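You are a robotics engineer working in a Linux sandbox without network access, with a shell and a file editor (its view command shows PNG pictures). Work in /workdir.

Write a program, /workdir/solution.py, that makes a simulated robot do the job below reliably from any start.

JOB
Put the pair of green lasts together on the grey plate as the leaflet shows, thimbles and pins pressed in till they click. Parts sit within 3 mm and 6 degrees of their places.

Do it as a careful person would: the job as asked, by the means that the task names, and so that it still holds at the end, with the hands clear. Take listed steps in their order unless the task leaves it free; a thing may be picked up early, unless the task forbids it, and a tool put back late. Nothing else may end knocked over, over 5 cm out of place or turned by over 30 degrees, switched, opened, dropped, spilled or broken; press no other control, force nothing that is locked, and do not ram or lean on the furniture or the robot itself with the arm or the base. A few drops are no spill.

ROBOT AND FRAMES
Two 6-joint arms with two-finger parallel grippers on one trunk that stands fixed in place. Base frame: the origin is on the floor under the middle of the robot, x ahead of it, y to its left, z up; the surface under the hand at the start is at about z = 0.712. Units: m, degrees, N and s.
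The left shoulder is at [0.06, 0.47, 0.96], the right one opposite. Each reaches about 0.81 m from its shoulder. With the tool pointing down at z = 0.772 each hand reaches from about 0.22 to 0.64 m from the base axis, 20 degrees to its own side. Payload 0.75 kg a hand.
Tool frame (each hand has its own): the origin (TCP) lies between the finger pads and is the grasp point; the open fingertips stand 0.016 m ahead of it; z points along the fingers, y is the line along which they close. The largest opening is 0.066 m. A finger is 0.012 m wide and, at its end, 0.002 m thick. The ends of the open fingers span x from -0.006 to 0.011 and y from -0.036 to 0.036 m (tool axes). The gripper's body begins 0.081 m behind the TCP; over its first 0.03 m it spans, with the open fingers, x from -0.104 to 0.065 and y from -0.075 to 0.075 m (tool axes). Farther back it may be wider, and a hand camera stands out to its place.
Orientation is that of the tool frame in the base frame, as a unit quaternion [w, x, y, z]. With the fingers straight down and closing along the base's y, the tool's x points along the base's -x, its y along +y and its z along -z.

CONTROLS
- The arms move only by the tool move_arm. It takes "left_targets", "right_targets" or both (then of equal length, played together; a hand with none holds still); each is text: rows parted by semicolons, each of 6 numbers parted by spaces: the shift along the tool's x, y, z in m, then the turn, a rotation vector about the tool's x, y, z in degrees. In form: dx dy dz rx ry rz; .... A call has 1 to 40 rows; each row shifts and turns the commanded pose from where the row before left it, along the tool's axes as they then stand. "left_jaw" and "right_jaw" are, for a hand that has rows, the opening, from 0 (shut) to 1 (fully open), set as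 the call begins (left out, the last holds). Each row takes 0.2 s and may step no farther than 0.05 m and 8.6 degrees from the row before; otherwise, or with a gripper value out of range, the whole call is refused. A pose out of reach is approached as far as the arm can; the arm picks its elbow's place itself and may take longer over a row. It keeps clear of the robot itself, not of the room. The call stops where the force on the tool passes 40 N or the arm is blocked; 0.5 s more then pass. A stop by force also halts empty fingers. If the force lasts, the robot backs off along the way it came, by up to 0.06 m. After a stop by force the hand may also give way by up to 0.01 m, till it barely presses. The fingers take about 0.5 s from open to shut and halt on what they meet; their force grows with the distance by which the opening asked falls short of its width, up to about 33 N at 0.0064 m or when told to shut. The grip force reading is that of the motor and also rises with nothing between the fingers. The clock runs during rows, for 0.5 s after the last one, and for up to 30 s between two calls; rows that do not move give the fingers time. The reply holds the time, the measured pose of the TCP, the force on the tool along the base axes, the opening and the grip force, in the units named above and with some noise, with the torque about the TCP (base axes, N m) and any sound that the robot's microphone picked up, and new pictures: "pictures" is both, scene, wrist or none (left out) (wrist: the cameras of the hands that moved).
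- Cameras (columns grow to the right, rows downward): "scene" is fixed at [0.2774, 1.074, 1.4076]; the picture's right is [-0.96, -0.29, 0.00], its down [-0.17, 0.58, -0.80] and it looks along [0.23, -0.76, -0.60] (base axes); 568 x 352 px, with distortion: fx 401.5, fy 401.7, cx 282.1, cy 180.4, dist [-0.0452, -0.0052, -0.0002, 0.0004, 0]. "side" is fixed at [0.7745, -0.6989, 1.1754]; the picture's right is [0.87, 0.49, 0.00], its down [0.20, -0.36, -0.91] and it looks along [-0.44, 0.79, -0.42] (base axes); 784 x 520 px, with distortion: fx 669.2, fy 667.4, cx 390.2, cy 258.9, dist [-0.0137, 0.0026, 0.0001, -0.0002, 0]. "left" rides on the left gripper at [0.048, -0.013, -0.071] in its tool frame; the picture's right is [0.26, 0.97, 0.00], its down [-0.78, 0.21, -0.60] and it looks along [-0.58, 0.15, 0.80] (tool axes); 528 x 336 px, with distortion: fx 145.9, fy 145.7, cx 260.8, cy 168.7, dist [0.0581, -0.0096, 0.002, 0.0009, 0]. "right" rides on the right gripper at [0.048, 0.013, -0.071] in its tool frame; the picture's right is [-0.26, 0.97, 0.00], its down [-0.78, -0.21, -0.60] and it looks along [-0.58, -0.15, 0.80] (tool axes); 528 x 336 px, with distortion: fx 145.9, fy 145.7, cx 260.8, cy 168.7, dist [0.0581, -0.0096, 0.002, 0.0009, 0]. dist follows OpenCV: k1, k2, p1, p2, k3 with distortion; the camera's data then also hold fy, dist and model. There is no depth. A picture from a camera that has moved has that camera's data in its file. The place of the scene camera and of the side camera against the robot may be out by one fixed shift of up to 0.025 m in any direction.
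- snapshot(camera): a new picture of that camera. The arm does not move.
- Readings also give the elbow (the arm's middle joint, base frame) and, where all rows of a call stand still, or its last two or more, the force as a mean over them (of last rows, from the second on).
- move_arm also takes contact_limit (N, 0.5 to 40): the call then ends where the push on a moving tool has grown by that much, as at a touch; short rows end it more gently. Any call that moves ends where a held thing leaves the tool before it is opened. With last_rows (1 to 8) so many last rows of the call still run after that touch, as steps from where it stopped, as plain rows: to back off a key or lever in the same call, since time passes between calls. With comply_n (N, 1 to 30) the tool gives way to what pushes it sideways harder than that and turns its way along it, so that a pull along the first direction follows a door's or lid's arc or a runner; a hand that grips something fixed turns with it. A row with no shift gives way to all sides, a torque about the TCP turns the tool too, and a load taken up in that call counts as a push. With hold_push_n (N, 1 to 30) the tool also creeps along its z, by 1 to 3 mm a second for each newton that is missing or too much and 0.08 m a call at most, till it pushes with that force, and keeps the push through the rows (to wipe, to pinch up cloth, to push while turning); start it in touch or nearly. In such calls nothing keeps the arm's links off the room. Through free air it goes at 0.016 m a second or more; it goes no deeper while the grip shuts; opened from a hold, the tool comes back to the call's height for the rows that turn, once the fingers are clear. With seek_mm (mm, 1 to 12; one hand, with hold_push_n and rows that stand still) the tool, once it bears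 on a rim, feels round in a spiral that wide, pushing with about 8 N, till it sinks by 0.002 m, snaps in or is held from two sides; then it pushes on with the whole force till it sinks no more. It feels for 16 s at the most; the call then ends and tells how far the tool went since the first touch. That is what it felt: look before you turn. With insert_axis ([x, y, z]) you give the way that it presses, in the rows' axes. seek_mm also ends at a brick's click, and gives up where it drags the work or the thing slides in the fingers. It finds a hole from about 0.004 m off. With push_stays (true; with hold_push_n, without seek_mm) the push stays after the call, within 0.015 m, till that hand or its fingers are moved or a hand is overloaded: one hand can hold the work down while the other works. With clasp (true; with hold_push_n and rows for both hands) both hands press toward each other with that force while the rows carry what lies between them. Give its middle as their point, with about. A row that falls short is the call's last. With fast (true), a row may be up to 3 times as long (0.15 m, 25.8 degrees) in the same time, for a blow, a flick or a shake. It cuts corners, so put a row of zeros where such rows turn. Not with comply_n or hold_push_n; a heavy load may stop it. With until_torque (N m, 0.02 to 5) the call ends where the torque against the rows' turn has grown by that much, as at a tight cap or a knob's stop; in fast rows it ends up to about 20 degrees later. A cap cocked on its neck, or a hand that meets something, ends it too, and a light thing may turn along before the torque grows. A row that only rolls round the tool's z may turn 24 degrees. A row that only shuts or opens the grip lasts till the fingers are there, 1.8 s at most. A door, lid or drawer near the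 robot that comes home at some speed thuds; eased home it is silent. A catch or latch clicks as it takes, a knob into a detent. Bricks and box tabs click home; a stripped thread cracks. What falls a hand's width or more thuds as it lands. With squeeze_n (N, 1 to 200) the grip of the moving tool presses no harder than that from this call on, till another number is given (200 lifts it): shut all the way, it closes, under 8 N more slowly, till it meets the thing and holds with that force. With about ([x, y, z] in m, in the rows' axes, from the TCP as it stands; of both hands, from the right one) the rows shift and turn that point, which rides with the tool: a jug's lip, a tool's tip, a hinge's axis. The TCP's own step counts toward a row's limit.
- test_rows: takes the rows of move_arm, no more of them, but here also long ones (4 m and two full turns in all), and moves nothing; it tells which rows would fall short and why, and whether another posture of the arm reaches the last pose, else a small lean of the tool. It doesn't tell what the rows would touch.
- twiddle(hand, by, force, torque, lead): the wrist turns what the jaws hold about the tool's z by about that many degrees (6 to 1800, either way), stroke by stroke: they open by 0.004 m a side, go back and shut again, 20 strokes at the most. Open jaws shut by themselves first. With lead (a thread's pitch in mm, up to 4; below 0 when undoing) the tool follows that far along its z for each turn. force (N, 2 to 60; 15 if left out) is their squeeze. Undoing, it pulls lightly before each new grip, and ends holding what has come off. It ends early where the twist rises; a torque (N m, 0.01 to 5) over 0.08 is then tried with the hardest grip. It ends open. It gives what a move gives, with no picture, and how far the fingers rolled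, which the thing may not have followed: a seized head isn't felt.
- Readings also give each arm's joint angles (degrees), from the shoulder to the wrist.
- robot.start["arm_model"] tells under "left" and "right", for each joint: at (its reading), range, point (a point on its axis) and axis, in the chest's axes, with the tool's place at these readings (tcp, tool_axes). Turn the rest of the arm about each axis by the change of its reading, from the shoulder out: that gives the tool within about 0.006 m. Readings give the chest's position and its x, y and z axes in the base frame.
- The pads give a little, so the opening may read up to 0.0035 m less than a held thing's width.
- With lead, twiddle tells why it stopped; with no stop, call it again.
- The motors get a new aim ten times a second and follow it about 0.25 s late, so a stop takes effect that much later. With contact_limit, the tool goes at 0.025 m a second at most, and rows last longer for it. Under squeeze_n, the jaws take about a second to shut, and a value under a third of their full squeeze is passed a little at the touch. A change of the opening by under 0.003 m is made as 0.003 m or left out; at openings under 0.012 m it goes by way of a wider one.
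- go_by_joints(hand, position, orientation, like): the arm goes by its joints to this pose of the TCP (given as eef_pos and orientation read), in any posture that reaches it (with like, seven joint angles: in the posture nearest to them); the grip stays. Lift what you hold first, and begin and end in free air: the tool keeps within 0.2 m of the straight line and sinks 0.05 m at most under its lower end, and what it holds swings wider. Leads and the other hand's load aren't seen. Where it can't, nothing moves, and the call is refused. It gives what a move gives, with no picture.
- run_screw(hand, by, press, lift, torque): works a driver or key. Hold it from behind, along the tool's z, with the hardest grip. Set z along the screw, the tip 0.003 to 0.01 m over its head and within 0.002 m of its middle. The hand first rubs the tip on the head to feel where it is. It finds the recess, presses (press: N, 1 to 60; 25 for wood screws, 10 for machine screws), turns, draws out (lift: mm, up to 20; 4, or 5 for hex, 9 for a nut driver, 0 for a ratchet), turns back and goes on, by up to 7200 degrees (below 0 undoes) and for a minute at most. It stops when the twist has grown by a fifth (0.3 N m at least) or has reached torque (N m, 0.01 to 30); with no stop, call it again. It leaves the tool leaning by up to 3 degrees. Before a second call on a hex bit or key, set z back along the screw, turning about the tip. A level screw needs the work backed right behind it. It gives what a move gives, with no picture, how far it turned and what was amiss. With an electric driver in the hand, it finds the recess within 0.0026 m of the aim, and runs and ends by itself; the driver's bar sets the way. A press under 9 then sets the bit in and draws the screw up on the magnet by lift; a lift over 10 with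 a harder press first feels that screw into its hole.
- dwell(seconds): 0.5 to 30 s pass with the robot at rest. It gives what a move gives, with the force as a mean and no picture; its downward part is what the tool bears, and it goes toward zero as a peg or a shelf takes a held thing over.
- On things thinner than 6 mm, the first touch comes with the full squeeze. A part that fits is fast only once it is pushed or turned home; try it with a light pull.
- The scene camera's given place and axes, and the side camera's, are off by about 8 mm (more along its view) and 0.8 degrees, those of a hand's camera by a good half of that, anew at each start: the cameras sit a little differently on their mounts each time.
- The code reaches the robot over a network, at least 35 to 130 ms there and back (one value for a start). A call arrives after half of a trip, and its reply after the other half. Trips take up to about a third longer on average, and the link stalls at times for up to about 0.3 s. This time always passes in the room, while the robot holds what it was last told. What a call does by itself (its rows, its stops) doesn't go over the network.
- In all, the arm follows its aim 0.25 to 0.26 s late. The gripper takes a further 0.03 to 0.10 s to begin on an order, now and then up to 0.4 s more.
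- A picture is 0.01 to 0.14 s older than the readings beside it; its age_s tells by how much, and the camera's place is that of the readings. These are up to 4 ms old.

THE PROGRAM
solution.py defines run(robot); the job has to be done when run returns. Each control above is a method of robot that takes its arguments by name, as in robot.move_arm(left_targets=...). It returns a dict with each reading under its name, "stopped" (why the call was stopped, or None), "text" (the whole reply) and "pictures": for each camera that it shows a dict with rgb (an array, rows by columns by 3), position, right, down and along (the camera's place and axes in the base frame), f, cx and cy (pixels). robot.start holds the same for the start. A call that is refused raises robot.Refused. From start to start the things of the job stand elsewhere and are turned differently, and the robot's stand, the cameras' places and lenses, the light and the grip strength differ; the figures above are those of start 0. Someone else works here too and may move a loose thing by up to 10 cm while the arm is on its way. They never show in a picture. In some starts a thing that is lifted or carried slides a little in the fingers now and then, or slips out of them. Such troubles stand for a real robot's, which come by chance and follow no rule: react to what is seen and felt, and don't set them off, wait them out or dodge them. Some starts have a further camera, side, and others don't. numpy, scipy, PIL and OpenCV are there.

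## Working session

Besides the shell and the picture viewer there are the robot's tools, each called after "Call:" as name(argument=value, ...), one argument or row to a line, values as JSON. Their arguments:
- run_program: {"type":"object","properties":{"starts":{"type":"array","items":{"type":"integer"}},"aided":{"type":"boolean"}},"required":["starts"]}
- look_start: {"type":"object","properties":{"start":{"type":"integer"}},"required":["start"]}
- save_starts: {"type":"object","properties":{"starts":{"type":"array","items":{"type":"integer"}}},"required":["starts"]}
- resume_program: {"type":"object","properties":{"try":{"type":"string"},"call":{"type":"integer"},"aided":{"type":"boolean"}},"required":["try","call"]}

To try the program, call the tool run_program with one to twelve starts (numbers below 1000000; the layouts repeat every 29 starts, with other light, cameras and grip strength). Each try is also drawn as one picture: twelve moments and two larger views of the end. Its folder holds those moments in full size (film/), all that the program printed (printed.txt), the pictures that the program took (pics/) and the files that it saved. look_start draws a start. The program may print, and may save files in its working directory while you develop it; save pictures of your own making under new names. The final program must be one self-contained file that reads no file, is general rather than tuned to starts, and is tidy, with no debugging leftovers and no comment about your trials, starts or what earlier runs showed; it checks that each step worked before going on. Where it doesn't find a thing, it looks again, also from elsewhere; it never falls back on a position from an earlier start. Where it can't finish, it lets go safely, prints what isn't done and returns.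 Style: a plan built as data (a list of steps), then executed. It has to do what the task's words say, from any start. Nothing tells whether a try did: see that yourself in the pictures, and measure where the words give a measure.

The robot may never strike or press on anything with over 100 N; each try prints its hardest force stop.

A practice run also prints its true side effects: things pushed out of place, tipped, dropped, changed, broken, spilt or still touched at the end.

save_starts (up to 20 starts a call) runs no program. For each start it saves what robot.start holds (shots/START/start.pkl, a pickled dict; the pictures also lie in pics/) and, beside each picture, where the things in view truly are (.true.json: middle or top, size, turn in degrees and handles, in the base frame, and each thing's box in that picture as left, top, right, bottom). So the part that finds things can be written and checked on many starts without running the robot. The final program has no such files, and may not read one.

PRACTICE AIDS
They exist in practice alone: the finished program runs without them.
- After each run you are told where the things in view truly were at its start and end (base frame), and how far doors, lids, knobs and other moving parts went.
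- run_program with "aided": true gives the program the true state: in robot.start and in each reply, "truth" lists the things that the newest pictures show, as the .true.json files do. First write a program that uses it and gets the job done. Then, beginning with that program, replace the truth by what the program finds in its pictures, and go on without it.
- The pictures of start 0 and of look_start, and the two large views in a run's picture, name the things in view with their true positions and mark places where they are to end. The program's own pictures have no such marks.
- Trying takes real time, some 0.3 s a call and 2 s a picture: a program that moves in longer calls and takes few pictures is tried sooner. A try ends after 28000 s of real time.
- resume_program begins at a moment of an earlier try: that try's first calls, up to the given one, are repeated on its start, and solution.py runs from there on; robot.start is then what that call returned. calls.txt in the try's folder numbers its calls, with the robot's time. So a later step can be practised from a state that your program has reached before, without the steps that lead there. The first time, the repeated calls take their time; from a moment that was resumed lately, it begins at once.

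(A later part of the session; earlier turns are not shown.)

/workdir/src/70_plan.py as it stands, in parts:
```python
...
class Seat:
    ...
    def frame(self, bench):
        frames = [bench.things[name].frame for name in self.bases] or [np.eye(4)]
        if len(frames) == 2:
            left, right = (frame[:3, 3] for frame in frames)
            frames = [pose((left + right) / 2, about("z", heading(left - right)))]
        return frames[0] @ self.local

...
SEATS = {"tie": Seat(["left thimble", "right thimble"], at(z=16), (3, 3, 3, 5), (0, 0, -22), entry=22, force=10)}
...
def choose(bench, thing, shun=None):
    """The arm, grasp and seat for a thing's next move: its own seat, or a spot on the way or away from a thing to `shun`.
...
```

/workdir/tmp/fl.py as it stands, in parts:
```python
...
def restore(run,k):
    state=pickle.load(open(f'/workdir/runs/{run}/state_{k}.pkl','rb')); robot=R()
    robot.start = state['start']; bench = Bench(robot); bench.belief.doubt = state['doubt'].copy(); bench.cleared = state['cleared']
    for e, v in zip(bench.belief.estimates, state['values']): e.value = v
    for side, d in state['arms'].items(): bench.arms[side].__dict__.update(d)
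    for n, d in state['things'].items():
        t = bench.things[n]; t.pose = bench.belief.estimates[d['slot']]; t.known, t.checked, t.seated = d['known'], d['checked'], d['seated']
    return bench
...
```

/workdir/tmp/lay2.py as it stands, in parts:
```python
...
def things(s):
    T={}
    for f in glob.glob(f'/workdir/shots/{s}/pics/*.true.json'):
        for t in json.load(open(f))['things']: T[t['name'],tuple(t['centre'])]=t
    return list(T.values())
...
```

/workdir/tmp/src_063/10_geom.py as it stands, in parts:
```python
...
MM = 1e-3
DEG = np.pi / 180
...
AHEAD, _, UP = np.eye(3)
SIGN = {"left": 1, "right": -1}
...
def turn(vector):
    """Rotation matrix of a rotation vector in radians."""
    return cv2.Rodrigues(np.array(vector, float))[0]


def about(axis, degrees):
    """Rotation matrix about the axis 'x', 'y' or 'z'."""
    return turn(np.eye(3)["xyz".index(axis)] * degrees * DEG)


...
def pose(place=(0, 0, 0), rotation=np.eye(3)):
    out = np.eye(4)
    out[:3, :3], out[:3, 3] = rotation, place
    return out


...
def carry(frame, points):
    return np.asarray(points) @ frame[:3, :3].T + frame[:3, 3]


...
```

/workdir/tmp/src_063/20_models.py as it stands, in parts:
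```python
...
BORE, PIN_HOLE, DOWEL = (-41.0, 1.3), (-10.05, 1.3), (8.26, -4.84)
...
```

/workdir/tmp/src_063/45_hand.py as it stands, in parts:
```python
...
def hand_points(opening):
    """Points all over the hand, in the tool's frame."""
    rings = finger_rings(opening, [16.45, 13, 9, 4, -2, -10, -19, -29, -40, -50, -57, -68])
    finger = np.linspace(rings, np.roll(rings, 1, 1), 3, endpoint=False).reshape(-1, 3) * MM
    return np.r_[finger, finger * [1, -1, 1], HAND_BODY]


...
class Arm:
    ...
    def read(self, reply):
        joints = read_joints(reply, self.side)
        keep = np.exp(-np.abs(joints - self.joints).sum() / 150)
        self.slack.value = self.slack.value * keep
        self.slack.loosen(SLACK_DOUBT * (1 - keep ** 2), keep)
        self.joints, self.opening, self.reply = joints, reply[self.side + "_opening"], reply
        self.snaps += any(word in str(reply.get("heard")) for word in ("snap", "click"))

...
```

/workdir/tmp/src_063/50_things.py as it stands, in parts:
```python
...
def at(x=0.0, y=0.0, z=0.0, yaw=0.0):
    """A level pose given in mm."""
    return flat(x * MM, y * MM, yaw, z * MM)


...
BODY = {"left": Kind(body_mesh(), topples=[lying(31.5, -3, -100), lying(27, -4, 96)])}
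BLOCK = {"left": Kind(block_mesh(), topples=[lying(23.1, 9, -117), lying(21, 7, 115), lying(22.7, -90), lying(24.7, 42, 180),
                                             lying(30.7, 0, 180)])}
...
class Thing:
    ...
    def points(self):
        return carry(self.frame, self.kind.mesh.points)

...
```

View /workdir/tmp/g.png

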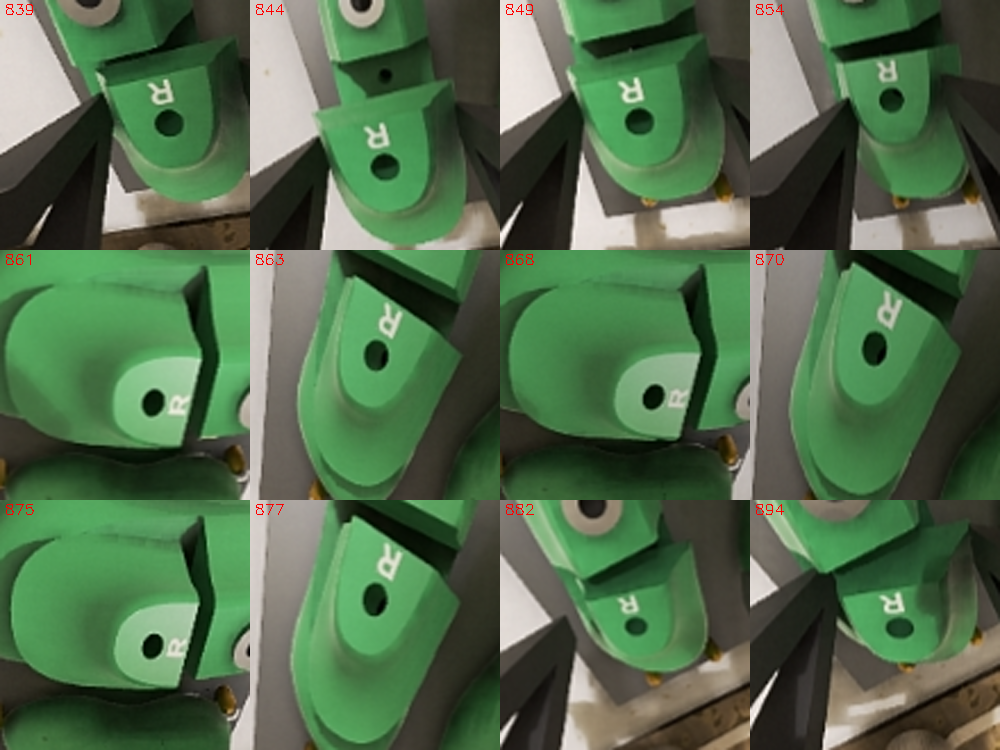

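```bash
cd /workdir && cat src/70_plan.py | grep -v '^\s*\(note\|say\|save\)('
```

```text
# ---------------------------------------------------------------- seats and grasps

class Seat:
    """Where a part belongs, and how it goes in; all heights count from its final place, in mm.

    It first meets its seat with the point `tip` at the height `entry`, is pushed in with up to `force`, and is
    let go at the height `release`. Till it is near its entry it keeps `aside` of its place. It counts as fitted
    within `limits` at its point `datum`: sideways and upward in mm, tilted and turned in degrees.
    A part that is let go at a `tilt` falls flat by itself.
    """

    def __init__(self, bases, local, limits=None, tip=(0, 0, 0), entry=0.0, release=0.0, force=5.0, aside=(0, 0, 0), datum=(0, 0, 0),
                 tilt=np.eye(4)):
        self.bases, self.local, self.limits, self.force, self.tilt = bases, local @ tilt, limits, force, tilt
        self.entry, self.release = entry * MM, release * MM
        self.tip, self.aside, self.datum = np.array([tip, aside, datum]) * MM

    def frame(self, bench):
        frames = [bench.things[name].frame for name in self.bases] or [np.eye(4)]
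        if len(frames) == 2:
            left, right = (frame[:3, 3] for frame in frames)
            frames = [pose((left + right) / 2, about("z", heading(left - right)))]
        return frames[0] @ self.local

    def error(self, bench, thing, point=np.zeros(3)):
        """The step from a point of a thing to the nearest of the poses in which it sits."""
        return step_to(thing.frame @ pose(point), thing.kind.aligned(self.frame(bench), thing.frame) @ pose(point))


SEATS = {"tie": Seat(["left thimble", "right thimble"], at(z=16), (3, 3, 3, 5), (0, 0, -22), entry=22, force=10)}
for hand, sense in SIGN.items():
    SEATS.update({
        f"{hand} heel plate": Seat(["plate"], at(-50.4, 43.3 * sense, POCKET_FLOOR), (4, 4, 12, 10), entry=2.7),
        f"{hand} body": Seat(["plate"], at(0, 42 * sense, PLATE_TOP), (2.6, 2.5, 2.4, 4), (-25, 0, 0), entry=11, force=10),
        f"{hand} thimble": Seat([f"{hand} body"], at(BORE[0], BORE[1] * sense, CROWN - 13), (3.5, 27, 12, 180), (0, 0, -16),
                                entry=29, release=20.5),
        f"{hand} block": Seat([f"{hand} body"], at(0.2, 0, STEP), (2.8, 3, 8, 7), (DOWEL[0], DOWEL[1] * sense, 0),
                              entry=8.5, force=6, aside=(4, 0, 0), datum=(PIN_HOLE[0], PIN_HOLE[1] * sense, CROWN - STEP)),
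        f"{hand} pin": Seat([f"{hand} block"], at(PIN_HOLE[0], PIN_HOLE[1] * sense, CROWN - STEP), (3.5, 38, 12, 180), (0, 0, -44),
                            entry=44, release=27, force=4.5)})
FLUSH = (2.2, 0.45, 3.6, 4.5)


class Grasp:
    """A way to hold a part: where the fingertips are on it, how wide it is there, and how the tool stands, in mm and degrees.

    With a positive pitch the camera rises. The part may turn by `play` out of the plane of the jaws.
    For a `low` grasp the fingertips go down till they touch what the part stands on. On a spot it is let go at a `tilt`.
    """

    def __init__(self, point, width, yaw, pitch, roll=0, cost=0.0, play=0.7, depth=0.0, spare=14, low=False, squeeze=200):
        rotation = about("z", yaw) @ DOWN @ about("y", pitch) @ about("x", roll)
        self.pad = FINGERTIP - UP * depth * MM
        self.tool = pose(np.array(point) * MM - rotation @ self.pad, rotation)
        self.width, self.cost, self.play, self.low, self.squeeze = width * MM, cost, play, low, squeeze
        self.opening = min(self.width + spare * MM, WIDEST)
        self.hand, self.tilt = hand_points(self.opening), np.eye(4)

    def require_sight(self, seen, complaint):
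        """A grasp from which its part is not seen grows dearer, so that the next attempt looks from another angle."""
        self.cost += 0.8 * (not seen)
        require(seen, complaint)


def grasps(point, width, pitches, rolls=(0,), yaws=(0, 180), **more):
    """Grasps from both ends at all the leans given, the upright ones preferred."""
    return [Grasp(point, width, yaw, pitch, roll, abs(pitch) / 25 + abs(roll) / 6, **more)
            for yaw in yaws for pitch in pitches for roll in rolls]


def slanting_grasps(point, width):
    """Grasps of a lying round part; the cheap ones still serve when it stands."""
    costs = {55: 0, 62: 0.4, 47: 0.4, 70: 1.2, -55: 1.5, -65: 2} | dict.fromkeys((80, 90, 105, 120, 135, -80, -100, -120), 3)
    return [Grasp(point, width, 0, pitch, cost=cost + (depth < 2) * 1.5, depth=depth, spare=11)
            for depth in (2.2, 0.8) for pitch, cost in costs.items()]


def corner(yaw, pitch):
    """Where a leaning fingertip is lowest, in mm from its middle."""
    edge = (about("z", yaw) @ DOWN @ about("y", pitch))[:, 0]
    return -4.85 * np.sign(edge[2]) * edge * np.r_[[min(abs(pitch) / 25, 1)] * 2, 1]


def block_grasps(sense):
    """A block is slippery and narrows upward, so the lower corners of the fingertips take it gently at its very foot."""
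    return [Grasp([-16, 1.2 * sense, 0.8 + abs(roll) / 2] - corner(yaw, pitch), 45, yaw, pitch, roll, abs(pitch) / 20 + abs(roll) / 2,
                  play=4, spare=12, low=True, squeeze=13)
            for yaw, pitch, roll in itertools.product((0, 180), range(-40, 41, 5), (0, 3, -3))]


def cross_grasps(sense, width, yaws, rolls):
    """Grasps by its foot and its crown of a block that lies on its side or its back."""
    return [Grasp((-8, 1.3 * sense, width / 2), width, yaw, 0, sign * roll, play=3, spare=19, squeeze=20)
            for yaw, roll, sign in itertools.product(yaws, rolls, (1, -1))]


def foot_grasps(sense, pitches):
    """Grasps across the foot of a block that has it uppermost."""
    return [Grasp((-9, 1.8 * sense, 0.5), 45, 90 - 90 * sign, sign * pitch, cost=2, play=4, depth=3, spare=14, squeeze=16)
            for pitch, sign in itertools.product(pitches, (1, -1))]


def rightings(kind, degrees, choices):
    """Grasps by which a toppled thing is turned back only to a tilt from which it falls into a better rest."""
    for grasp in choices:
        tilt = turn(unit(np.cross(UP, grasp.tool[:3, 2])) * degrees * DEG)
        hinge = kind.mesh.points[(kind.mesh.points @ tilt[2]).argmin()]
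        grasp.tilt = pose(hinge - tilt @ hinge + UP * 2 * MM, tilt)
    return choices


def crown_grasps(sense):
    """Grasps by which a body can be lifted out of a tight place, or set up again if it lies on its side."""
    return [Grasp((-43.5, 1.3 * sense, 52), 42, yaw, pitch, cost=7 + abs(pitch) / 50, play=4, depth=5, spare=16, squeeze=20)
            for yaw, pitch in itertools.product((90, 270), (0, 20, -20, 42, -42, 50, -50, 60, -60, -68, -75))]


def waist_grasps(sense):
    """Grasps of a body by its sole and its step, by which it can be moved while it lies on its side."""
    return [Grasp((-6, 1.3 * sense, STEP / 2), STEP, yaw, 0, roll, abs(yaw) % 180 / 25 + 7 / spare, play=3, depth=2, spare=spare)
            for yaw, roll, spare in itertools.product((0, 9, -9, 180), (90, -90), (14, 7))]


def edge_grasps():
    """Grasps of a heel plate by its edges, from either end, by which it can be turned over."""
    return [Grasp((x, 0, -0.8), 40.6, 90 + 90 * end * np.sign(pitch), pitch, cost=12 / spare, play=4, spare=spare)
            for (end, x), pitch, spare in itertools.product(((1, 11), (-1, 0)), (96, 102, 107, -100, -106, -112, -118), (12, 7))]


def block_hooks(sense):
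    """The corner of the shut fingertips in a block's pin hole, by which it can be drawn out of a tight place."""
    hole = [PIN_HOLE[0], PIN_HOLE[1] * sense, CROWN - STEP - 1.5]
    return [Grasp(hole - corner(yaw, pitch), 0, yaw, pitch, cost=40 / spare, spare=spare, low=True)
            for yaw, pitch, spare in itertools.product(range(0, 360, 15), (28, -28, 40, -40), (55, 25))]


LEANS = (0, 10, -10, 20, -20, 30, -30)
GRASPS = {
    HEEL: grasps((-0.15, 0, 5.2), 25.1, LEANS, play=4)
    + [Grasp((-0.15, y, 5.2 + abs(pitch) / 25), 4.6, yaw, pitch, cost=0.8 + abs(pitch) / 25, play=8)
       for y in (-10.2, 10.2) for yaw in range(0, 360, 45) for pitch in (0, 15, -15, 30, -30, -42)] + rightings(HEEL, 66, edge_grasps()),
    THIMBLE: slanting_grasps((0, 0, 0), 11.3)
    + [Grasp((0, 0, 0), 32, 0, 0, roll, cost=2, play=4, depth=2.5, spare=12) for roll in (94.7, -94.7, 85.3, -85.3)],
    PIN: [Grasp((0, 0, 7), 12.3, 0, pitch, cost=abs(pitch + 20) / 25 + (pitch > 0) - 2, depth=3.5)
          for pitch in (0, -10, -20, -30, -40, -48, -55, 20, 35, 50)] + slanting_grasps((0, 0, 6), 12.3),
    TIE: grasps((0, 0, 7), 15.5, LEANS + (40, -40), (0, 6, -6), depth=3.5)}
for hand, sense in SIGN.items():
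    GRASPS[BODY[hand]] = grasps((-10, 1.5 * sense, 15), 52, LEANS, (0, 6, -6, 12, -12), play=3, depth=2) + crown_grasps(sense)
    GRASPS[BLOCK[hand]] = (block_grasps(sense) + rightings(BLOCK[hand], 47, cross_grasps(sense, CROWN - STEP, range(0, 360, 18), [90]))
                           + rightings(BLOCK[hand], 55, foot_grasps(sense, (-95, -105, -115)))
                           + rightings(BLOCK[hand], 90, foot_grasps(sense, (130, 140))))
# Ways to get a part to where one of its grasps can be used.
HOOKS = {BLOCK[hand]: block_hooks(sense) for hand, sense in SIGN.items()}
MAKESHIFTS = {BLOCK[hand]: cross_grasps(sense, 35, (0, 20, -20, 180, 160, 200), (105, 117)) + foot_grasps(sense, range(120, 221, 20))
              for hand, sense in SIGN.items()}
MAKESHIFTS |= {BODY[hand]: waist_grasps(sense) for hand, sense in SIGN.items()}
MAKESHIFTS[HEEL] = [Grasp((7, 0, 1.1), 40.6, yaw, pitch, cost=12 / spare, play=4, depth=2.5, spare=spare)
                    for yaw, pitch, spare in itertools.product((0, 180), range(120, 241, 10), (12, 6))]
PRESSES = {kind: [Grasp((0, 0, top), 0, 0, pitch, cost=abs(pitch) / 10, spare=opening) for pitch in LEANS]
           for kind, top, opening in ((THIMBLE, 16, 7), (PIN, 15, 0))}
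TUCKS = [grasps((0, 0, PLATE_TOP - POCKET_FLOOR + 0.5), 25, LEANS, yaws=(90, 270), spare=19),
         grasps((9.5, 0, PLATE_TOP - POCKET_FLOOR + 0.5), 33, LEANS, spare=19)]
BLOCKED = 100


def strain(side, tool, hand, terrain, rise):
    """How awkward a pose is for an arm: endless if it is out of reach, and over BLOCKED if the hand would touch something."""
    joints = joints_for(side, tool, 4)
    if joints is None or joints_for(side, shifted(tool, UP * rise), 0) is None:
        return np.inf
    points, tips = carry(tool, hand), hand[:, 2] > -0.005
    if overhung(points, SLAB_BOTTOM - 0.035, 5 * MM):
        return np.inf
    if overhung(points):
        points, tips = np.r_[points, points + AHEAD * overhung(points) + UP * 0.015], np.r_[tips, tips]
    clashes = (terrain.gaps(points[tips], terrain.near) < 0.5 * MM).sum()
    clashes += (terrain.gaps(points[~tips], terrain.close) < 1.5 * MM).sum()
    if clashes:
        return BLOCKED + clashes
    crowding = np.interp(terrain.gaps(points[~tips], terrain.wide).min(), [-0.04, -0.005, 0.012], [5, 1.5, 0])
    limits = np.array([(50 - joints[2]) / 12, (34 - joints[4]) / 12, (abs(joints[5]) - 150) / 20])
    return crowding + np.maximum(limits, 0).sum() + abs(joints[5]) / 600 + abs(joints[2] - 90) / 120


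def stance(side, kind, frame, held, hand, terrain, rise=0.05):
    """The least strain in holding a thing at a pose, and the tool's pose that gives it."""
    tools = [frame @ spin @ held for spin in kind.spins]
    return min(((strain(side, tool, hand, terrain, rise), tool) for tool in tools), key=lambda pair: pair[0])


def ways(kind, frame, terrain, choices, rise=0.05):
    """The strain of each choice of arm and grasp that can hold a thing at a pose."""
    strains = {(side, grasp): stance(side, kind, frame, grasp.tool, grasp.hand, terrain, rise)[0] for side, grasp in choices}
    return {choice: value for choice, value in strains.items() if value < BLOCKED}


def cheapest(starts, ends):
    both = [(starts[choice] + ends[choice] + choice[1].cost, choice) for choice in starts if choice in ends]
    return min(both, key=lambda pair: pair[0], default=(np.inf, None))


def free_spots(bench, kind, rest, terrain, near):
    """Poses at which a thing can be set down between the other things, as far forward as any of them has lain; the nearest first."""
    outside = terrain.outside(np.r_[bench.cleared, np.minimum(bench.cleared, [bench.cleared[:, 0].min(), 9, 9])])
    places = itertools.product(*(np.arange(low, high, 0.025) for low, high in zip(*stretch(bench))))
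    for place, yaw in itertools.product(sorted(places, key=lambda place: np.linalg.norm(place - near)), range(0, 360, 30)):
        frame = flat(*place, yaw, TABLE - carry(rest, kind.mesh.points)[:, 2].min()) @ rest
        cells = tuple(terrain.cells(carry(frame, kind.mesh.points[::2])).T)
        if outside[cells].max() == 0 and terrain.wide[cells].max() < TABLE + MM:
            yield frame


def slides(thing, terrain, way):
    """Poses to which a thing can be slid straight over the bench in one direction."""
    for length in (0.035, 0.06, 0.085):
        path = [shifted(thing.frame, way * part) for part in np.linspace(0, length, 6)]
        clashes = [(terrain.gaps(carry(frame, thing.kind.mesh.points), terrain.close) < -3 * MM).sum() for frame in path]
        if max(clashes) == clashes[0] and clashes[-1] == 0:
            yield path[-1]


def shoves(thing, way):
    """The shut fingertips just over the bench behind a thing, by which it can be pushed in one direction."""
    foot = np.r_[thing.middle[:2], thing.points[:, 2].min()]
    point = (foot + way * ((thing.points - foot) @ (way - 0.3 * UP)).min()) / MM - 8 * way + 4 * UP
    toward, turns = heading(way), [(180, 0), (180, 20), (0, 0), (0, -20), *itertools.product((90, 270), (0, 20, -20))]
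    touches = [Grasp(point - corner(toward + yaw, pitch), 0, toward + yaw, pitch, cost=5 + abs(yaw - 180) / 90, spare=0)
               for yaw, pitch in turns]
    for touch in touches:
        touch.tool = inverse(thing.frame) @ touch.tool
    return touches


def by_way_of(kind, terrain, starts, spots, ends, best):
    """The cost, choice and seat of a move to a spot from which a thing can be taken anew, if that beats the best so far."""
    terrain = terrain.wary()
    for count, spot in enumerate(spots if starts else []):
        downs = [ways(kind, spot @ grasp.tilt, terrain, [(side, grasp)]).items() for side, grasp in starts]
        there, first = cheapest(starts, dict(itertools.chain(*downs)))
        onward = cheapest(ways(kind, spot, terrain, ends), ends)[0] if first else np.inf
        if 2 + there / 2 + onward < best[0]:
            best = 2 + there / 2 + onward, first, Seat([], spot, tilt=first[1].tilt)
        if best[0] < 3.5 + count / 60:
            break
    return best


def choose(bench, thing, shun=None):
    """The arm, grasp and seat for a thing's next move: its own seat, or a spot on the way or away from a thing to `shun`.

    Failing that it is moved as it lies, and failing that it is slid. If there is no way at all, None is returned.
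    """
    def apart(spots):
        return (spot for spot in spots if not shun or np.linalg.norm(spot[:3, 3] - shun.middle) > kind.radius + shun.kind.radius + 0.04)

    kind, terrain, seat = thing.kind, bench.terrain(without=thing), SEATS[thing.name]
    choices, makeshifts = (list(itertools.product(SIGN, table.get(kind, []))) for table in (GRASPS, MAKESHIFTS))
    goal = seat.frame(bench)
    halfway = (thing.frame[:2, 3] + 2 * goal[:2, 3]) / 3 - [0.05, 0]
    starts = ways(kind, thing.frame, terrain, choices)
    ends = ways(kind, shifted(goal, UP * seat.release), terrain, choices, seat.entry - seat.release + 0.02)
    best = *cheapest({} if shun else starts, ends), seat
    if best[0] > 4 and kind.lies is not None:
        best = by_way_of(kind, terrain, starts, apart(free_spots(bench, kind, kind.lies, terrain, halfway)), ends, best)
    if best[1] is None:
        starts, ends = ways(kind, thing.frame, terrain, makeshifts), dict.fromkeys(choices, 4) | ends
        best = by_way_of(kind, terrain, starts, apart(free_spots(bench, kind, centred(thing.frame), terrain, halfway)), ends, best)
    if best[1] is None and kind.topples and thing.points[:, 2].min() < TABLE + 0.02:
        hooks, ends = HOOKS.get(kind, []) * bool(thing.frame[2, 2] > 0.9), dict.fromkeys(makeshifts, 8) | ends
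        for way in (about("z", toward) @ AHEAD for toward in range(0, 360, 20)):
            starts = ways(kind, thing.frame, terrain, itertools.product(SIGN, hooks + shoves(thing, way)))
            best = by_way_of(kind, terrain, starts, apart(slides(thing, terrain, way)), ends, best)
    thing.cost = best[0]
    _, choice, seat = best
    return choice and (bench.arms[choice[0]], choice[1], seat)


def choose_touch(bench, thing, frame, touches):
    """The arm, the way and the tool's pose for touching a thing at a pose."""
    terrain = bench.terrain(without=thing)
    strains = ways(thing.kind, frame, terrain, itertools.product(SIGN, touches), 0.04)
    require(strains, f"no hand can get at the {thing.name}")
    side, touch = min(strains, key=lambda choice: strains[choice] + 2 * choice[1].cost)
    return bench.arms[side], touch, stance(side, thing.kind, frame, touch.tool, touch.hand, terrain, 0.04)[1]
```

```bash
cd /workdir && cat tmp/wk.py; cat dev/m4.py; cat src/50_things.py | grep -v '^\s*\(note\|say\|save\)('
```

```text
__name__='x'
exec(open('/workdir/tmp/fl.py').read())
def note(*a): pass
def say(*a): pass
def chainplan(b,t):
    r=[]; t.hemmed=0
    for k in range(6):
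        t0=time.time(); c=choose(b,t); u=t
        if not c:
            N=loose_parts(b,t,t.middle,0.04)
            if not N: return r+['FAIL']
            u=N[t.hemmed%len(N)]; t.hemmed+=1; c=choose(b,u,t)
            if not c: r.append('stuck '+u.name); continue
        arm,gr,seat=c; tool=u.frame@gr.tool
        r.append(f"{'ROOM '+u.name+' ' if u is not t else ''}{arm.side[0]} w{gr.width/MM:.0f}{'SHOVE' if gr.opening==0 else ''} lean{angle(-tool[:3,2],UP):.0f} {time.time()-t0:.0f}s")
        if seat is SEATS[t.name]: return r
        u.pose.value=seat.local@inverse(seat.tilt)
    return r+['LOOP']
rng=np.random.default_rng(int(sys.argv[1])); what=sys.argv[2]; step={'block':(11,12),'body':(5,6),'heel plate':(1,3),'thimble':(7,9)}[what]
for run in sorted(glob.glob('/workdir/runs/04[34]_*'))[int(sys.argv[1])%2::2]:
    side=['left','right'][rng.integers(2)]
    try: b=restore(run.split('/')[-1],step[side=='right'])
    except FileNotFoundError: continue
    t=b.things[side+' '+what]; a=t.middle; g=SEATS[t.name].frame(b)[:3,3]; ter=b.terrain(without=t)
    for k in ([int(v) for v in sys.argv[3:]] or [rng.integers(len(t.kind.topples))]):
        for _ in range(500):
            p=a+(g-a)*rng.random()+rng.normal(size=3)*0.025; f=flat(p[0],p[1],rng.random()*360)@(list(t.kind.topples)+[t.kind.lies])[k]
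            if ter.gaps(carry(f,t.kind.mesh.points),ter.near).min()>-2*MM: break
        else: continue
        if os.environ.get('ADJ'):
            cells=np.argwhere(ter.near>TABLE+0.008)*ter.CELL+ter.LOW; m=carry(f,t.kind.middle)[:2]; w=np.r_[unit(cells[np.linalg.norm(cells-m,axis=1).argmin()]-m),0]
            for _ in range(100):
                if ter.gaps(carry(f,t.kind.mesh.points),ter.near).min()<-2*MM: break
                f=shifted(f,w*MM)
        keep={u:u.pose.value for u in b.things.values()}
        t.pose.value=f; print(run[-3:],side[0],k,np.round(f[:2,3]/MM).astype(int),round(heading(f[:,0])),' | '.join(chainplan(b,t)),flush=True)
        for u,v in keep.items(): u.pose.value=v
def run(robot):
    robot = Recorder(robot)
    try:
        STEP_NO, WHERE = CASES[min(CASES, key=lambda t: abs(t - robot.start['time']))]
        robot.start = robot.move_arm(left_targets="0 0 0 0 0 0", right_targets="0 0 0 0 0 0", left_jaw=1, right_jaw=1, pictures="wrist")
        b = Bench(robot); survey(b, b.plate, 2)
        for a, n in PLAN[1:STEP_NO]:
            t = b.things[n]; t.put(SEATS[n].frame(b), spread(0.7, 1)); t.seated = t.checked = True
        r = b.things[PLAN[STEP_NO][1]]; r.known = False
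        for a, n in PLAN[1:STEP_NO]:
            if 'body' in n: measure(b, b.things[n], CLOSE_VIEWS); trust_seat(b, b.things[n])
        r.put(flat(*WHERE) if WHERE else SEATS[r.name].frame(b), loose_doubt(10, 20)); r.fallen, r.checked = True, False
        b.cleared = np.r_[b.cleared, b.plate.middle + [[0.04, 0.3, 0], [-0.1, 0.3, 0], [0.04, -0.4, 0], [-0.1, -0.4, 0]]]
        recover(b); save(b, str(STEP_NO))
        undone = work(b, PLAN[STEP_NO:STEP_NO + 1]); recover(b); print("Not done:", [n for _, n in undone][:1])
    except Exception:
        say(traceback.format_exc(), True)
CASES = {1095: (11, None), 780: (1, (0.46, 0.177, 111))}
PATIENCE = 3


# ---------------------------------------------------------------- the things of the job

DOWN = about("y", 180)


def at(x=0.0, y=0.0, z=0.0, yaw=0.0):
    """A level pose given in mm."""
    return flat(x * MM, y * MM, yaw, z * MM)


def lying(height, pitch, roll=0):
    return pose((0, 0, height * MM), about("y", pitch) @ about("x", roll))


def centred(frame):
    """A pose as it stands over the bench, brought to the origin."""
    return shifted(frame, -np.r_[frame[:2, 3], TABLE])


class Kind:
    """A shape, with the pose in which it `lies` on the bench, `stands` in its rack, or `topples` to in a fall.

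    It looks the same in so many `turns` about its z, and nearly so in so many `flips` about the vertical.
    """

    def __init__(self, mesh, lies=at(), stands=None, topples=(), turns=1, flips=2, grey=False):
        self.mesh, self.lies, self.stands, self.topples, self.flips, self.grey = mesh, lies, stands, topples, flips, grey
        self.middle = (mesh.points.min(0) + mesh.points.max(0)) / 2
        self.radius = np.linalg.norm(mesh.points - self.middle, axis=1).max()
        self.core = self.middle + 0.6 * (mesh.points - self.middle)
        self.spins = [at(yaw=360 * k / turns) for k in range(turns)]

    def aligned(self, frame, like):
        """A pose turned about its z toward another, as far as that makes no difference."""
        yaw, pitch = heading((inverse(frame) @ like)[:3, 0]), 360 / len(self.spins)
        return frame @ at(yaw=yaw if len(self.spins) > 2 else round(yaw / pitch) * pitch)

    def levelled(self, frame):
        """The exact pose of resting on the bench or in its rack, if the given one is close to that."""
        rests = [flat(*frame[:2, 3], heading(frame[:, 0 if rest[2, 2] > 0.5 else 2])) @ rest
                 for rest in (self.lies, self.stands) if rest is not None]
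        return next((rest for rest in rests if abs(rest - frame)[2, 3] < 5 * MM and angle(rest[:3, 2], frame[:3, 2]) < 8), frame)

    def mirrored(self):
        mirror = np.diag([1, -1, 1, 1])
        return Kind(self.mesh.mirrored(), topples=[mirror @ rest @ mirror for rest in self.topples])

    def lookalikes(self, frame):
        """The poses of a resting thing that are easily taken for the given one."""
        middle = pose(carry(frame, self.middle))
        return [middle @ at(yaw=360 * k / self.flips) @ inverse(middle) @ frame for k in range(self.flips)]


PLATE = Kind(plate_mesh(border=False))
HEEL = Kind(heel_mesh(), topples=[lying(11.3, 37, 180), lying(11.5, -37, 180)], flips=4, grey=True)
BODY = {"left": Kind(body_mesh(), topples=[lying(31.5, -3, -100), lying(27, -4, 96)])}
BLOCK = {"left": Kind(block_mesh(), topples=[lying(23.1, 9, -117), lying(21, 7, 115), lying(22.7, -90), lying(24.7, 42, 180),
                                             lying(30.7, 0, 180)])}
BODY["right"], BLOCK["right"] = BODY["left"].mirrored(), BLOCK["left"].mirrored()
GREEN = (*BODY.values(), *BLOCK.values())
THIMBLE = Kind(thimble_mesh(), lying(6.7, 85.3), turns=36, grey=True)
PIN = Kind(pin_mesh(), lying(6.1, 85), at(z=47.5), turns=24, flips=1)
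TIE = Kind(tie_mesh(), None, at(z=26), turns=2, flips=1)
RACK = Kind(rack_mesh(), turns=2, flips=1)
REST = Kind(box(55, 13, 22, "brass").plain(), turns=2, flips=1)


class Thing:
    """A thing on the bench or in a hand; while held, its pose counts in the tool's frame."""

    def __init__(self, belief, name, kind):
        self.name, self.kind, self.side = name, kind, name.split()[0]
        self.pose = Estimate(belief, np.eye(4), spread(1, 1))
        self.known = self.checked = self.measured = self.seated = self.fallen = False
        self.holder, self.origin, self.nudge, self.hemmed = None, None, np.zeros(2), 0

    @property
    def frame(self):
        return self.holder.tool @ self.pose.value if self.holder else self.pose.value

    @property
    def middle(self):
        return carry(self.frame, self.kind.middle)

    @property
    def points(self):
        return carry(self.frame, self.kind.mesh.points)

    @property
    def stands(self):
        """Whether it is upright with its pegs in holes."""
        return self.kind.stands is not None and self.frame[2, 2] > 0.9

    @property
    def leeway(self):
        """How far it may be from a guessed resting pose."""
        return loose_doubt(3, 10) + spread([5, 5, 2.5], 5) * self.fallen

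    @property
    def rests(self):
        """The poses in which it may lie. What has fallen may have toppled, and may be on the plate."""
        poses = [at(z=height) @ rest for height in (0, PLATE_TOP) for rest in (self.kind.lies, *self.kind.topples) if rest is not None]
        return poses if self.fallen else poses[:1]

    def put(self, frame, doubt):
        self.pose.reset(frame, doubt)
        self.known, self.holder = True, None

    def attach(self, arm):
        back = np.kron(np.eye(2), arm.tool[:3, :3].T)
        terms = [(self.pose, back)] + [(estimate, -back @ effect) for estimate, effect in arm.effects(self.frame[:3, 3])]
        self.pose.recast(inverse(arm.tool) @ self.frame, terms)
        self.holder, arm.held, self.seated, self.fallen = arm, self, False, False

    def detach(self):
        arm = self.holder
        self.pose.recast(self.frame, [(self.pose, np.kron(np.eye(2), arm.tool[:3, :3]))] + arm.effects(self.frame[:3, 3]))
        self.holder = arm.held = None


def loose_doubt(mm, degrees):
    """The doubt of a thing that may have slid and turned on what it stands on."""
    return spread([mm, mm, 0.1], [0.1, 0.1, degrees])


# ---------------------------------------------------------------- free space

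# The robot's stand is a slab that overhangs the bench.
SLAB_FRONT, SLAB_BOTTOM, SLAB_TOP = 0.18, 0.79, 0.836
CLUTTER_HEIGHT, STRAY = 0.07, 0.1


def overhung(points, bottom=0.0, margin=0.014):
    """How far those of some points that are above `bottom` reach under the slab, or into it."""
    beside = (points[:, 2] > bottom) & (points[:, 2] < SLAB_TOP + 5 * MM)
    return max(SLAB_FRONT + margin - points[beside, 0].min(initial=1), 0)


class Terrain:
    """The heights of everything on the bench, widened by various margins.

    The slab, and the clutter that is feared beyond the things that were seen, count in the two widest maps only.
    A further map holds all the places to which loose things may have strayed unseen.
    """

    LOW, CELL, SHAPE = np.array([0.0, -0.9]), 2 * MM, (450, 900)

    def __init__(self, things, cleared, floor, unseen):
        heights = np.full(self.SHAPE, floor, np.float32)
        self.strays = np.full(self.SHAPE, TABLE + unseen, np.float32)
        for thing in things:
            faces = thing.points[thing.kind.mesh.faces[thing.kind.mesh.solid]]
            tops, layer = faces[..., 2].max(1), np.zeros_like(heights)
            for k in np.argsort(tops):
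                cv2.fillConvexPoly(layer, self.cells(faces[k])[:, ::-1].copy(), float(tops[k]))
            heights = np.maximum(heights, layer)
            if thing.kind is not PLATE and not thing.seated:
                cv2.circle(layer, self.cells(thing.middle)[::-1].tolist(), int((STRAY + thing.kind.radius) / self.CELL), tops.max(), -1)
                self.strays = np.maximum(self.strays, layer)
        self.beyond = self.outside(np.r_[cleared, cleared * [0, 1, 1]])
        feared = np.maximum(heights, TABLE + np.clip(1.5 * (self.beyond - 0.025), 0, CLUTTER_HEIGHT))
        feared[:int(SLAB_FRONT / self.CELL) + 1] = SLAB_TOP
        self.near, self.close, self.wide, self.far = (cv2.dilate(layer, cv2.getStructuringElement(cv2.MORPH_ELLIPSE, (n, n)))
                                                      for layer, n in ((heights, 3), (heights, 5), (feared, 11), (feared, 25)))

    def wary(self):
        """A copy in which the hand's body has to keep out of the feared clutter."""
        terrain = copy.copy(self)
        terrain.close = np.maximum(self.close, TABLE + np.minimum(2 * self.beyond, CLUTTER_HEIGHT))
        return terrain

    def outside(self, points):
        """How far each cell lies outside the hull of some points."""
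        cells = np.ones(self.SHAPE, np.uint8)
        if len(points):
            cv2.fillConvexPoly(cells, cv2.convexHull(self.cells(points)[:, ::-1].copy()), 0)
        return np.minimum(cv2.distanceTransform(cells, cv2.DIST_L2, 3), 500) * self.CELL

    def cells(self, points):
        return np.clip(((points[..., :2] - self.LOW) / self.CELL).round(), 0, np.array(self.SHAPE) - 1).astype(np.int32)

    def height(self, points):
        return self.near[tuple(self.cells(points).T)]

    def gaps(self, points, heights):
        """How far each point is above one of the height maps."""
        return points[:, 2] - heights[tuple(self.cells(points).T)]

    def climb(self, points):
        """How far a set of points has to rise to travel safely."""
        return max(0.022 - self.gaps(points, self.far).min(), 0.015 - self.gaps(points, self.strays).min(), 0)
```

```bash
cd /workdir && cat tmp/fl.py | head -40; grep -n "DOWEL\|^STEP\|STEP,\|PIN_HOLE" src/20_models.py | head; cat > tmp/wa.py <<'EOF'
__name__='x'
exec(open('/workdir/tmp/fl.py').read())
def note(*a): pass
def say(*a): pass
rng=np.random.default_rng(int(sys.argv[1])); bad=0;n=0
for run in sorted(glob.glob('/workdir/runs/04[34]_*'))[int(sys.argv[1])%2::2]:
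    side=['left','right'][rng.integers(2)]
    try: b=restore(run.split('/')[-1],(11,12)[side=='right'])
    except FileNotFoundError: continue
    t=b.things[side+' block']; seat=SEATS[t.name].frame(b)
    for k in range(4):
        dx,dy,yaw=rng.uniform(2,12),rng.normal()*4,rng.normal()*15; a=rng.uniform(0,360); 
        foot=t.kind.mesh.points[abs(t.kind.mesh.points[:,2])<1e-4]
        dow=np.array([DOWEL[0],DOWEL[1]*SIGN[side],7])*MM
        for tilt in np.arange(0,30,0.5):
            f=pose(dow)@pose(np.zeros(3),turn(about('z',a)@AHEAD*tilt*DEG))@pose(-dow*[1,1,0])@at(dx,dy,0,yaw)
            if carry(f,foot)[:,2].min()<0: break
        t.pose.value=seat@f; t0=time.time(); c=choose(b,t); n+=1; bad+=not c
        d='NONE' if not c else f"{c[0].side[0]} w{c[1].width/MM:.0f} cost {t.cost:.1f} seat {c[2] is SEATS[t.name]} {'SHOVE' if c[1].opening==0 else ''}"
        print(run[-3:],side[0],np.round([dx,dy,yaw,a,tilt]).astype(int),d,f'{time.time()-t0:.0f}s',flush=True)
print(bad,n)
EOF
(python3 tmp/wa.py 0 > tmp/wa0.txt 2>&1 &) ; timeout 500 python3 tmp/wa.py 1 > tmp/wa1.txt 2>&1; cat tmp/wa1.txt | head -60; tail -1 tmp/wa0.txt
```

```text
exec(open('/workdir/dev/lib.py').read())
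class R: pass
def restore(run,k):
    state=pickle.load(open(f'/workdir/runs/{run}/state_{k}.pkl','rb')); robot=R()
    robot.start = state['start']; bench = Bench(robot); bench.belief.doubt = state['doubt'].copy(); bench.cleared = state['cleared']
    for e, v in zip(bench.belief.estimates, state['values']): e.value = v
    for side, d in state['arms'].items(): bench.arms[side].__dict__.update(d)
    for n, d in state['things'].items():
        t = bench.things[n]; t.pose = bench.belief.estimates[d['slot']]; t.known, t.checked, t.seated = d['known'], d['checked'], d['seated']
    return bench
if __name__=='__main__':
  rng=np.random.default_rng(int(sys.argv[1]))
  for run in sorted(glob.glob('/workdir/runs/034_*'))[int(sys.argv[1])::2]:
    b=restore(run.split('/')[-1],1); t=b.things['right heel plate']; a=t.middle; g=SEATS[t.name].frame(b)[:3,3]
    for k in range(2):
        ter=b.terrain(without=t)
        while True:
            p=a+(g-a)*rng.random()+rng.normal(size=3)*0.02; f=flat(p[0],p[1],rng.random()*360)@HEEL.topples[k]
            if ter.height(carry(f,HEEL.mesh.points)).max()<TABLE+MM: break
        t.pose.value=f; t0=time.time()
        n=len(ways(HEEL,f,ter,list(itertools.product(SIGN,GRASPS[HEEL]))))
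        try: arm,gr,seat=choose(b,t,SEATS[t.name]); r=f'{arm.side} cost {t.cost:.1f} to {np.round(seat.frame(b)[:3,3]/MM)}'
        except Setback as e: r=e
        print(run[-3:],k,np.round(f[:2,3]/MM),round(heading(f[:,0])),n,r,f'{time.time()-t0:.0f}s',flush=True)
17:CUT, STEP, CROWN = -22.74, 32.5, 63.2
18:BORE, PIN_HOLE, DOWEL = (-41.0, 1.3), (-10.05, 1.3), (8.26, -4.84)
39:    return (loft(np.r_[rings[:6], heel], "green") + rim(circle(6.05, CROWN, BORE), "dark") + rim(circle(3.3, STEP, PIN_HOLE), "dark")
40:            + lathe([(2.6, STEP), (2.6, STEP + 5.5), (1.6, STEP + 6.5)], "bare", DOWEL, 10))
45:    return (loft(rings, "green") + rim(circle(3.55, CROWN, PIN_HOLE), "dark")).moved(pose((0, 0, -STEP * MM)))
201 l [ 12   1 -20 112  10] l w45 cost 2.0 seat True  0s
201 l [  6  -2   9 198  13] l w45 cost 3.3 seat True  0s
201 l [  2   0   8 119  12] l w45 cost 2.0 seat True  0s
201 l [10 -2  9 48 14] r w45 cost 2.4 seat True  0s
203 r [  6  -3  -4 270  16] r w45 cost 1.4 seat True  0s
203 r [  5   5  15 346  12] r w45 cost 3.6 seat True  0s
203 r [ 9 -1 -6 58 10] r w45 cost 1.7 seat True  0s
203 r [ 12   0  32 224  22] NONE 0s
205 l [  8   3  10 190  12] l w45 cost 1.7 seat True  0s
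205 l [  7   1   2 307  14] l w45 cost 0.4 seat True  0s
205 l [  8   0 -14 183  12] l w45 cost 0.7 seat True  0s
205 l [  7   0  -8 295  14] l w45 cost 0.6 seat True  0s
207 r [  9   1 -12 289  12] r w45 cost 2.8 seat True  0s
207 r [  4   4 -16 310  11] NONE 0s
207 r [11 -5 -5  3 12] r w45 cost 0.4 seat True  0s
207 r [  8  -4 -17 101  12] r w45 cost 0.7 seat True  0s
209 l [  8   3 -25  54  13] NONE 0s
209 l [  7  -1 -12 212  11] l w45 cost 1.4 seat True  0s
209 l [  2   4  -5 298  13] l w45 cost 3.0 seat True  0s
209 l [ 11  -2  12 277  19] l w45 cost 2.4 seat True  0s
211 l [  4  -5  13 297  14] NONE 0s
211 l [  4   0   7 249  11] l w45 cost 1.2 seat True  0s
211 l [ 4  1 -1 94 12] l w45 cost 0.4 seat True  0s
211 l [  6  -9  -2 137  15] l w45 cost 0.3 seat True  0s
213 l [  9  -3  13 228  12] NONE 0s
213 l [10  5  6 71 12] r w45 cost 1.7 seat True  0s
213 l [12  7 -2 26 22] r w45 cost 1.1 seat True  0s
213 l [ 5 -1 13 46 17] r w45 cost 1.1 seat True  0s
215 r [  6  -3   7 164  22] l w45 cost 0.5 seat True  0s
215 r [  8   6 -23 131  14] NONE 0s
215 r [  6  10 -15  73  12] NONE 0s
215 r [  5  -3  -8 208  17] l w45 cost 0.9 seat True  0s
219 r [ 10   1  -3 215  16] r w45 cost 1.0 seat True  0s
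219 r [11 -4  0 28 11] r w45 cost 0.4 seat True  0s
219 r [  7   6  -1 182  18] r w45 cost 1.7 seat True  0s
219 r [ 10  -2  -3 189  22] r w45 cost 2.4 seat True  0s
221 r [ 12   3  -9 305  13] r w45 cost 1.5 seat True  0s
221 r [  3   9 -14 141  15] NONE 0s
221 r [  4  -5   2 351  10] r w45 cost 0.9 seat True  0s
221 r [  8   4  -4 111  12] r w45 cost 0.6 seat True  0s
223 l [  6   3  10 356  22] l w45 cost 5.0 seat False  1s
223 l [ 10  -2  -2 137  12] l w45 cost 0.8 seat True  0s
223 l [  6   0   3 178  14] l w45 cost 1.8 seat True  0s
223 l [ 12  -2 -18 159  14] l w45 cost 2.4 seat True  0s
8 44
222 l [  6  -2   8 208  12] l w45 cost 1.9 seat True  0s
```

```bash
cd /workdir && tail -1 tmp/wa0.txt; cat > tmp/t.py <<'EOF'
exec(open('/workdir/dev/lib.py').read())
P=BLOCK['left'].mesh.points/MM
for z in sorted(set(np.round(P[:,2],1)))[:3]:
    print(z, np.round(P[abs(P[:,2]-z)<0.06][:,:2],1).tolist())
P=BODY['left'].mesh.points/MM
for z in sorted(set(np.round(P[:,2],1))):
    Q=P[abs(P[:,2]-z)<0.06]; Q=Q[(Q[:,0]>-30)&(Q[:,0]<0)]
    if len(Q): print(z, np.round([Q[:,1].min(),Q[:,1].max()],1))
print(np.round(hand_points(0.057)[hand_points(0.057)[:,2]>-0.005]/MM,1).tolist()[:30])
EOF
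python3 tmp/t.py
```

```text
12 48
-0.0 [[13.3, 1.0], [13.3, 1.0], [13.3, 1.0], [13.3, 1.0], [13.3, 1.0], [13.3, 1.0], [13.3, 1.0], [13.3, 1.0], [13.3, 1.0], [13.3, 1.0], [13.3, 1.0], [13.3, 1.0], [13.3, 1.0], [13.3, 1.0], [13.3, 1.0], [13.3, 1.0], [13.3, 1.0], [13.3, 1.0], [13.3, 1.0], [13.3, 1.0], [13.3, 1.0], [13.3, 1.0], [13.3, 1.0], [-22.7, -21.0], [-14.5, -21.3], [-6.4, -21.5], [1.5, -21.7], [9.0, -21.7], [15.9, -21.1], [22.1, -19.7], [27.3, -17.5], [31.5, -14.3], [34.6, -10.1], [36.5, -5.3], [37.1, 0.0], [36.5, 5.4], [34.6, 10.5], [31.5, 15.0], [27.3, 18.7], [22.1, 21.5], [15.9, 23.3], [9.0, 24.4], [1.5, 25.0], [-6.4, 25.1], [-14.5, 25.0], [-22.7, 24.9]]
6.5 [[-22.7, -20.4], [-16.0, -20.3], [-9.4, -20.1], [-3.1, -19.8], [2.9, -19.2], [8.3, -18.3], [13.2, -16.8], [17.3, -14.5], [20.6, -11.6], [23.0, -7.9], [24.4, -3.7], [24.9, 0.8], [24.4, 5.3], [23.0, 9.6], [20.6, 13.3], [17.3, 16.3], [13.2, 18.6], [8.3, 20.2], [2.9, 21.2], [-3.1, 21.8], [-9.4, 22.2], [-16.0, 22.5], [-22.7, 22.6]]
14.5 [[-22.7, -16.4], [-17.3, -16.3], [-12.0, -16.1], [-7.0, -15.8], [-2.3, -15.3], [2.0, -14.5], [5.7, -13.1], [8.9, -11.3], [11.4, -8.9], [13.3, -6.0], [14.4, -2.7], [14.8, 0.8], [14.4, 4.3], [13.3, 7.6], [11.4, 10.6], [8.9, 13.0], [5.7, 14.9], [2.0, 16.3], [-2.3, 17.3], [-7.0, 17.8], [-12.0, 18.2], [-17.3, 18.4], [-22.7, 18.6]]
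0.0 [-14.9  22.7]
7.0 [-17.4  25.5]
14.0 [-18.7  26.1]
21.0 [-21.6  27.6]
27.0 [-21.7  26.6]
32.5 [-21.5  25.1]
32.6 [-21.   24.9]
39.0 [-20.4  22.6]
47.0 [-16.5  18.7]
55.0 [-13.6  16. ]
63.2 [-11.1  13.3]
[[-0.8, 28.6, 16.4], [8.9, 28.6, 16.4], [8.9, 30.6, 16.4], [-0.8, 30.6, 16.4], [-2.0, 29.0, 13.0], [9.6, 29.0, 13.0], [9.6, 32.1, 13.0], [-2.0, 32.1, 13.0], [-3.4, 29.4, 9.0], [10.4, 29.4, 9.0], [10.4, 33.8, 9.0], [-3.4, 33.8, 9.0], [-5.2, 29.8, 4.0], [11.5, 29.8, 4.0], [11.5, 35.9, 4.0], [-5.2, 35.9, 4.0], [-7.4, 30.4, -2.0], [12.7, 30.4, -2.0], [12.7, 38.5, -2.0], [-7.4, 38.5, -2.0], [-0.8, 29.3, 16.4], [5.7, 28.6, 16.4], [8.9, 30.0, 16.4], [2.5, 30.6, 16.4], [-2.0, 30.0, 13.0], [5.7, 29.0, 13.0], [9.6, 31.1, 13.0], [1.9, 32.1, 13.0], [-3.4, 30.8, 9.0], [5.8, 29.4, 9.0]]
```

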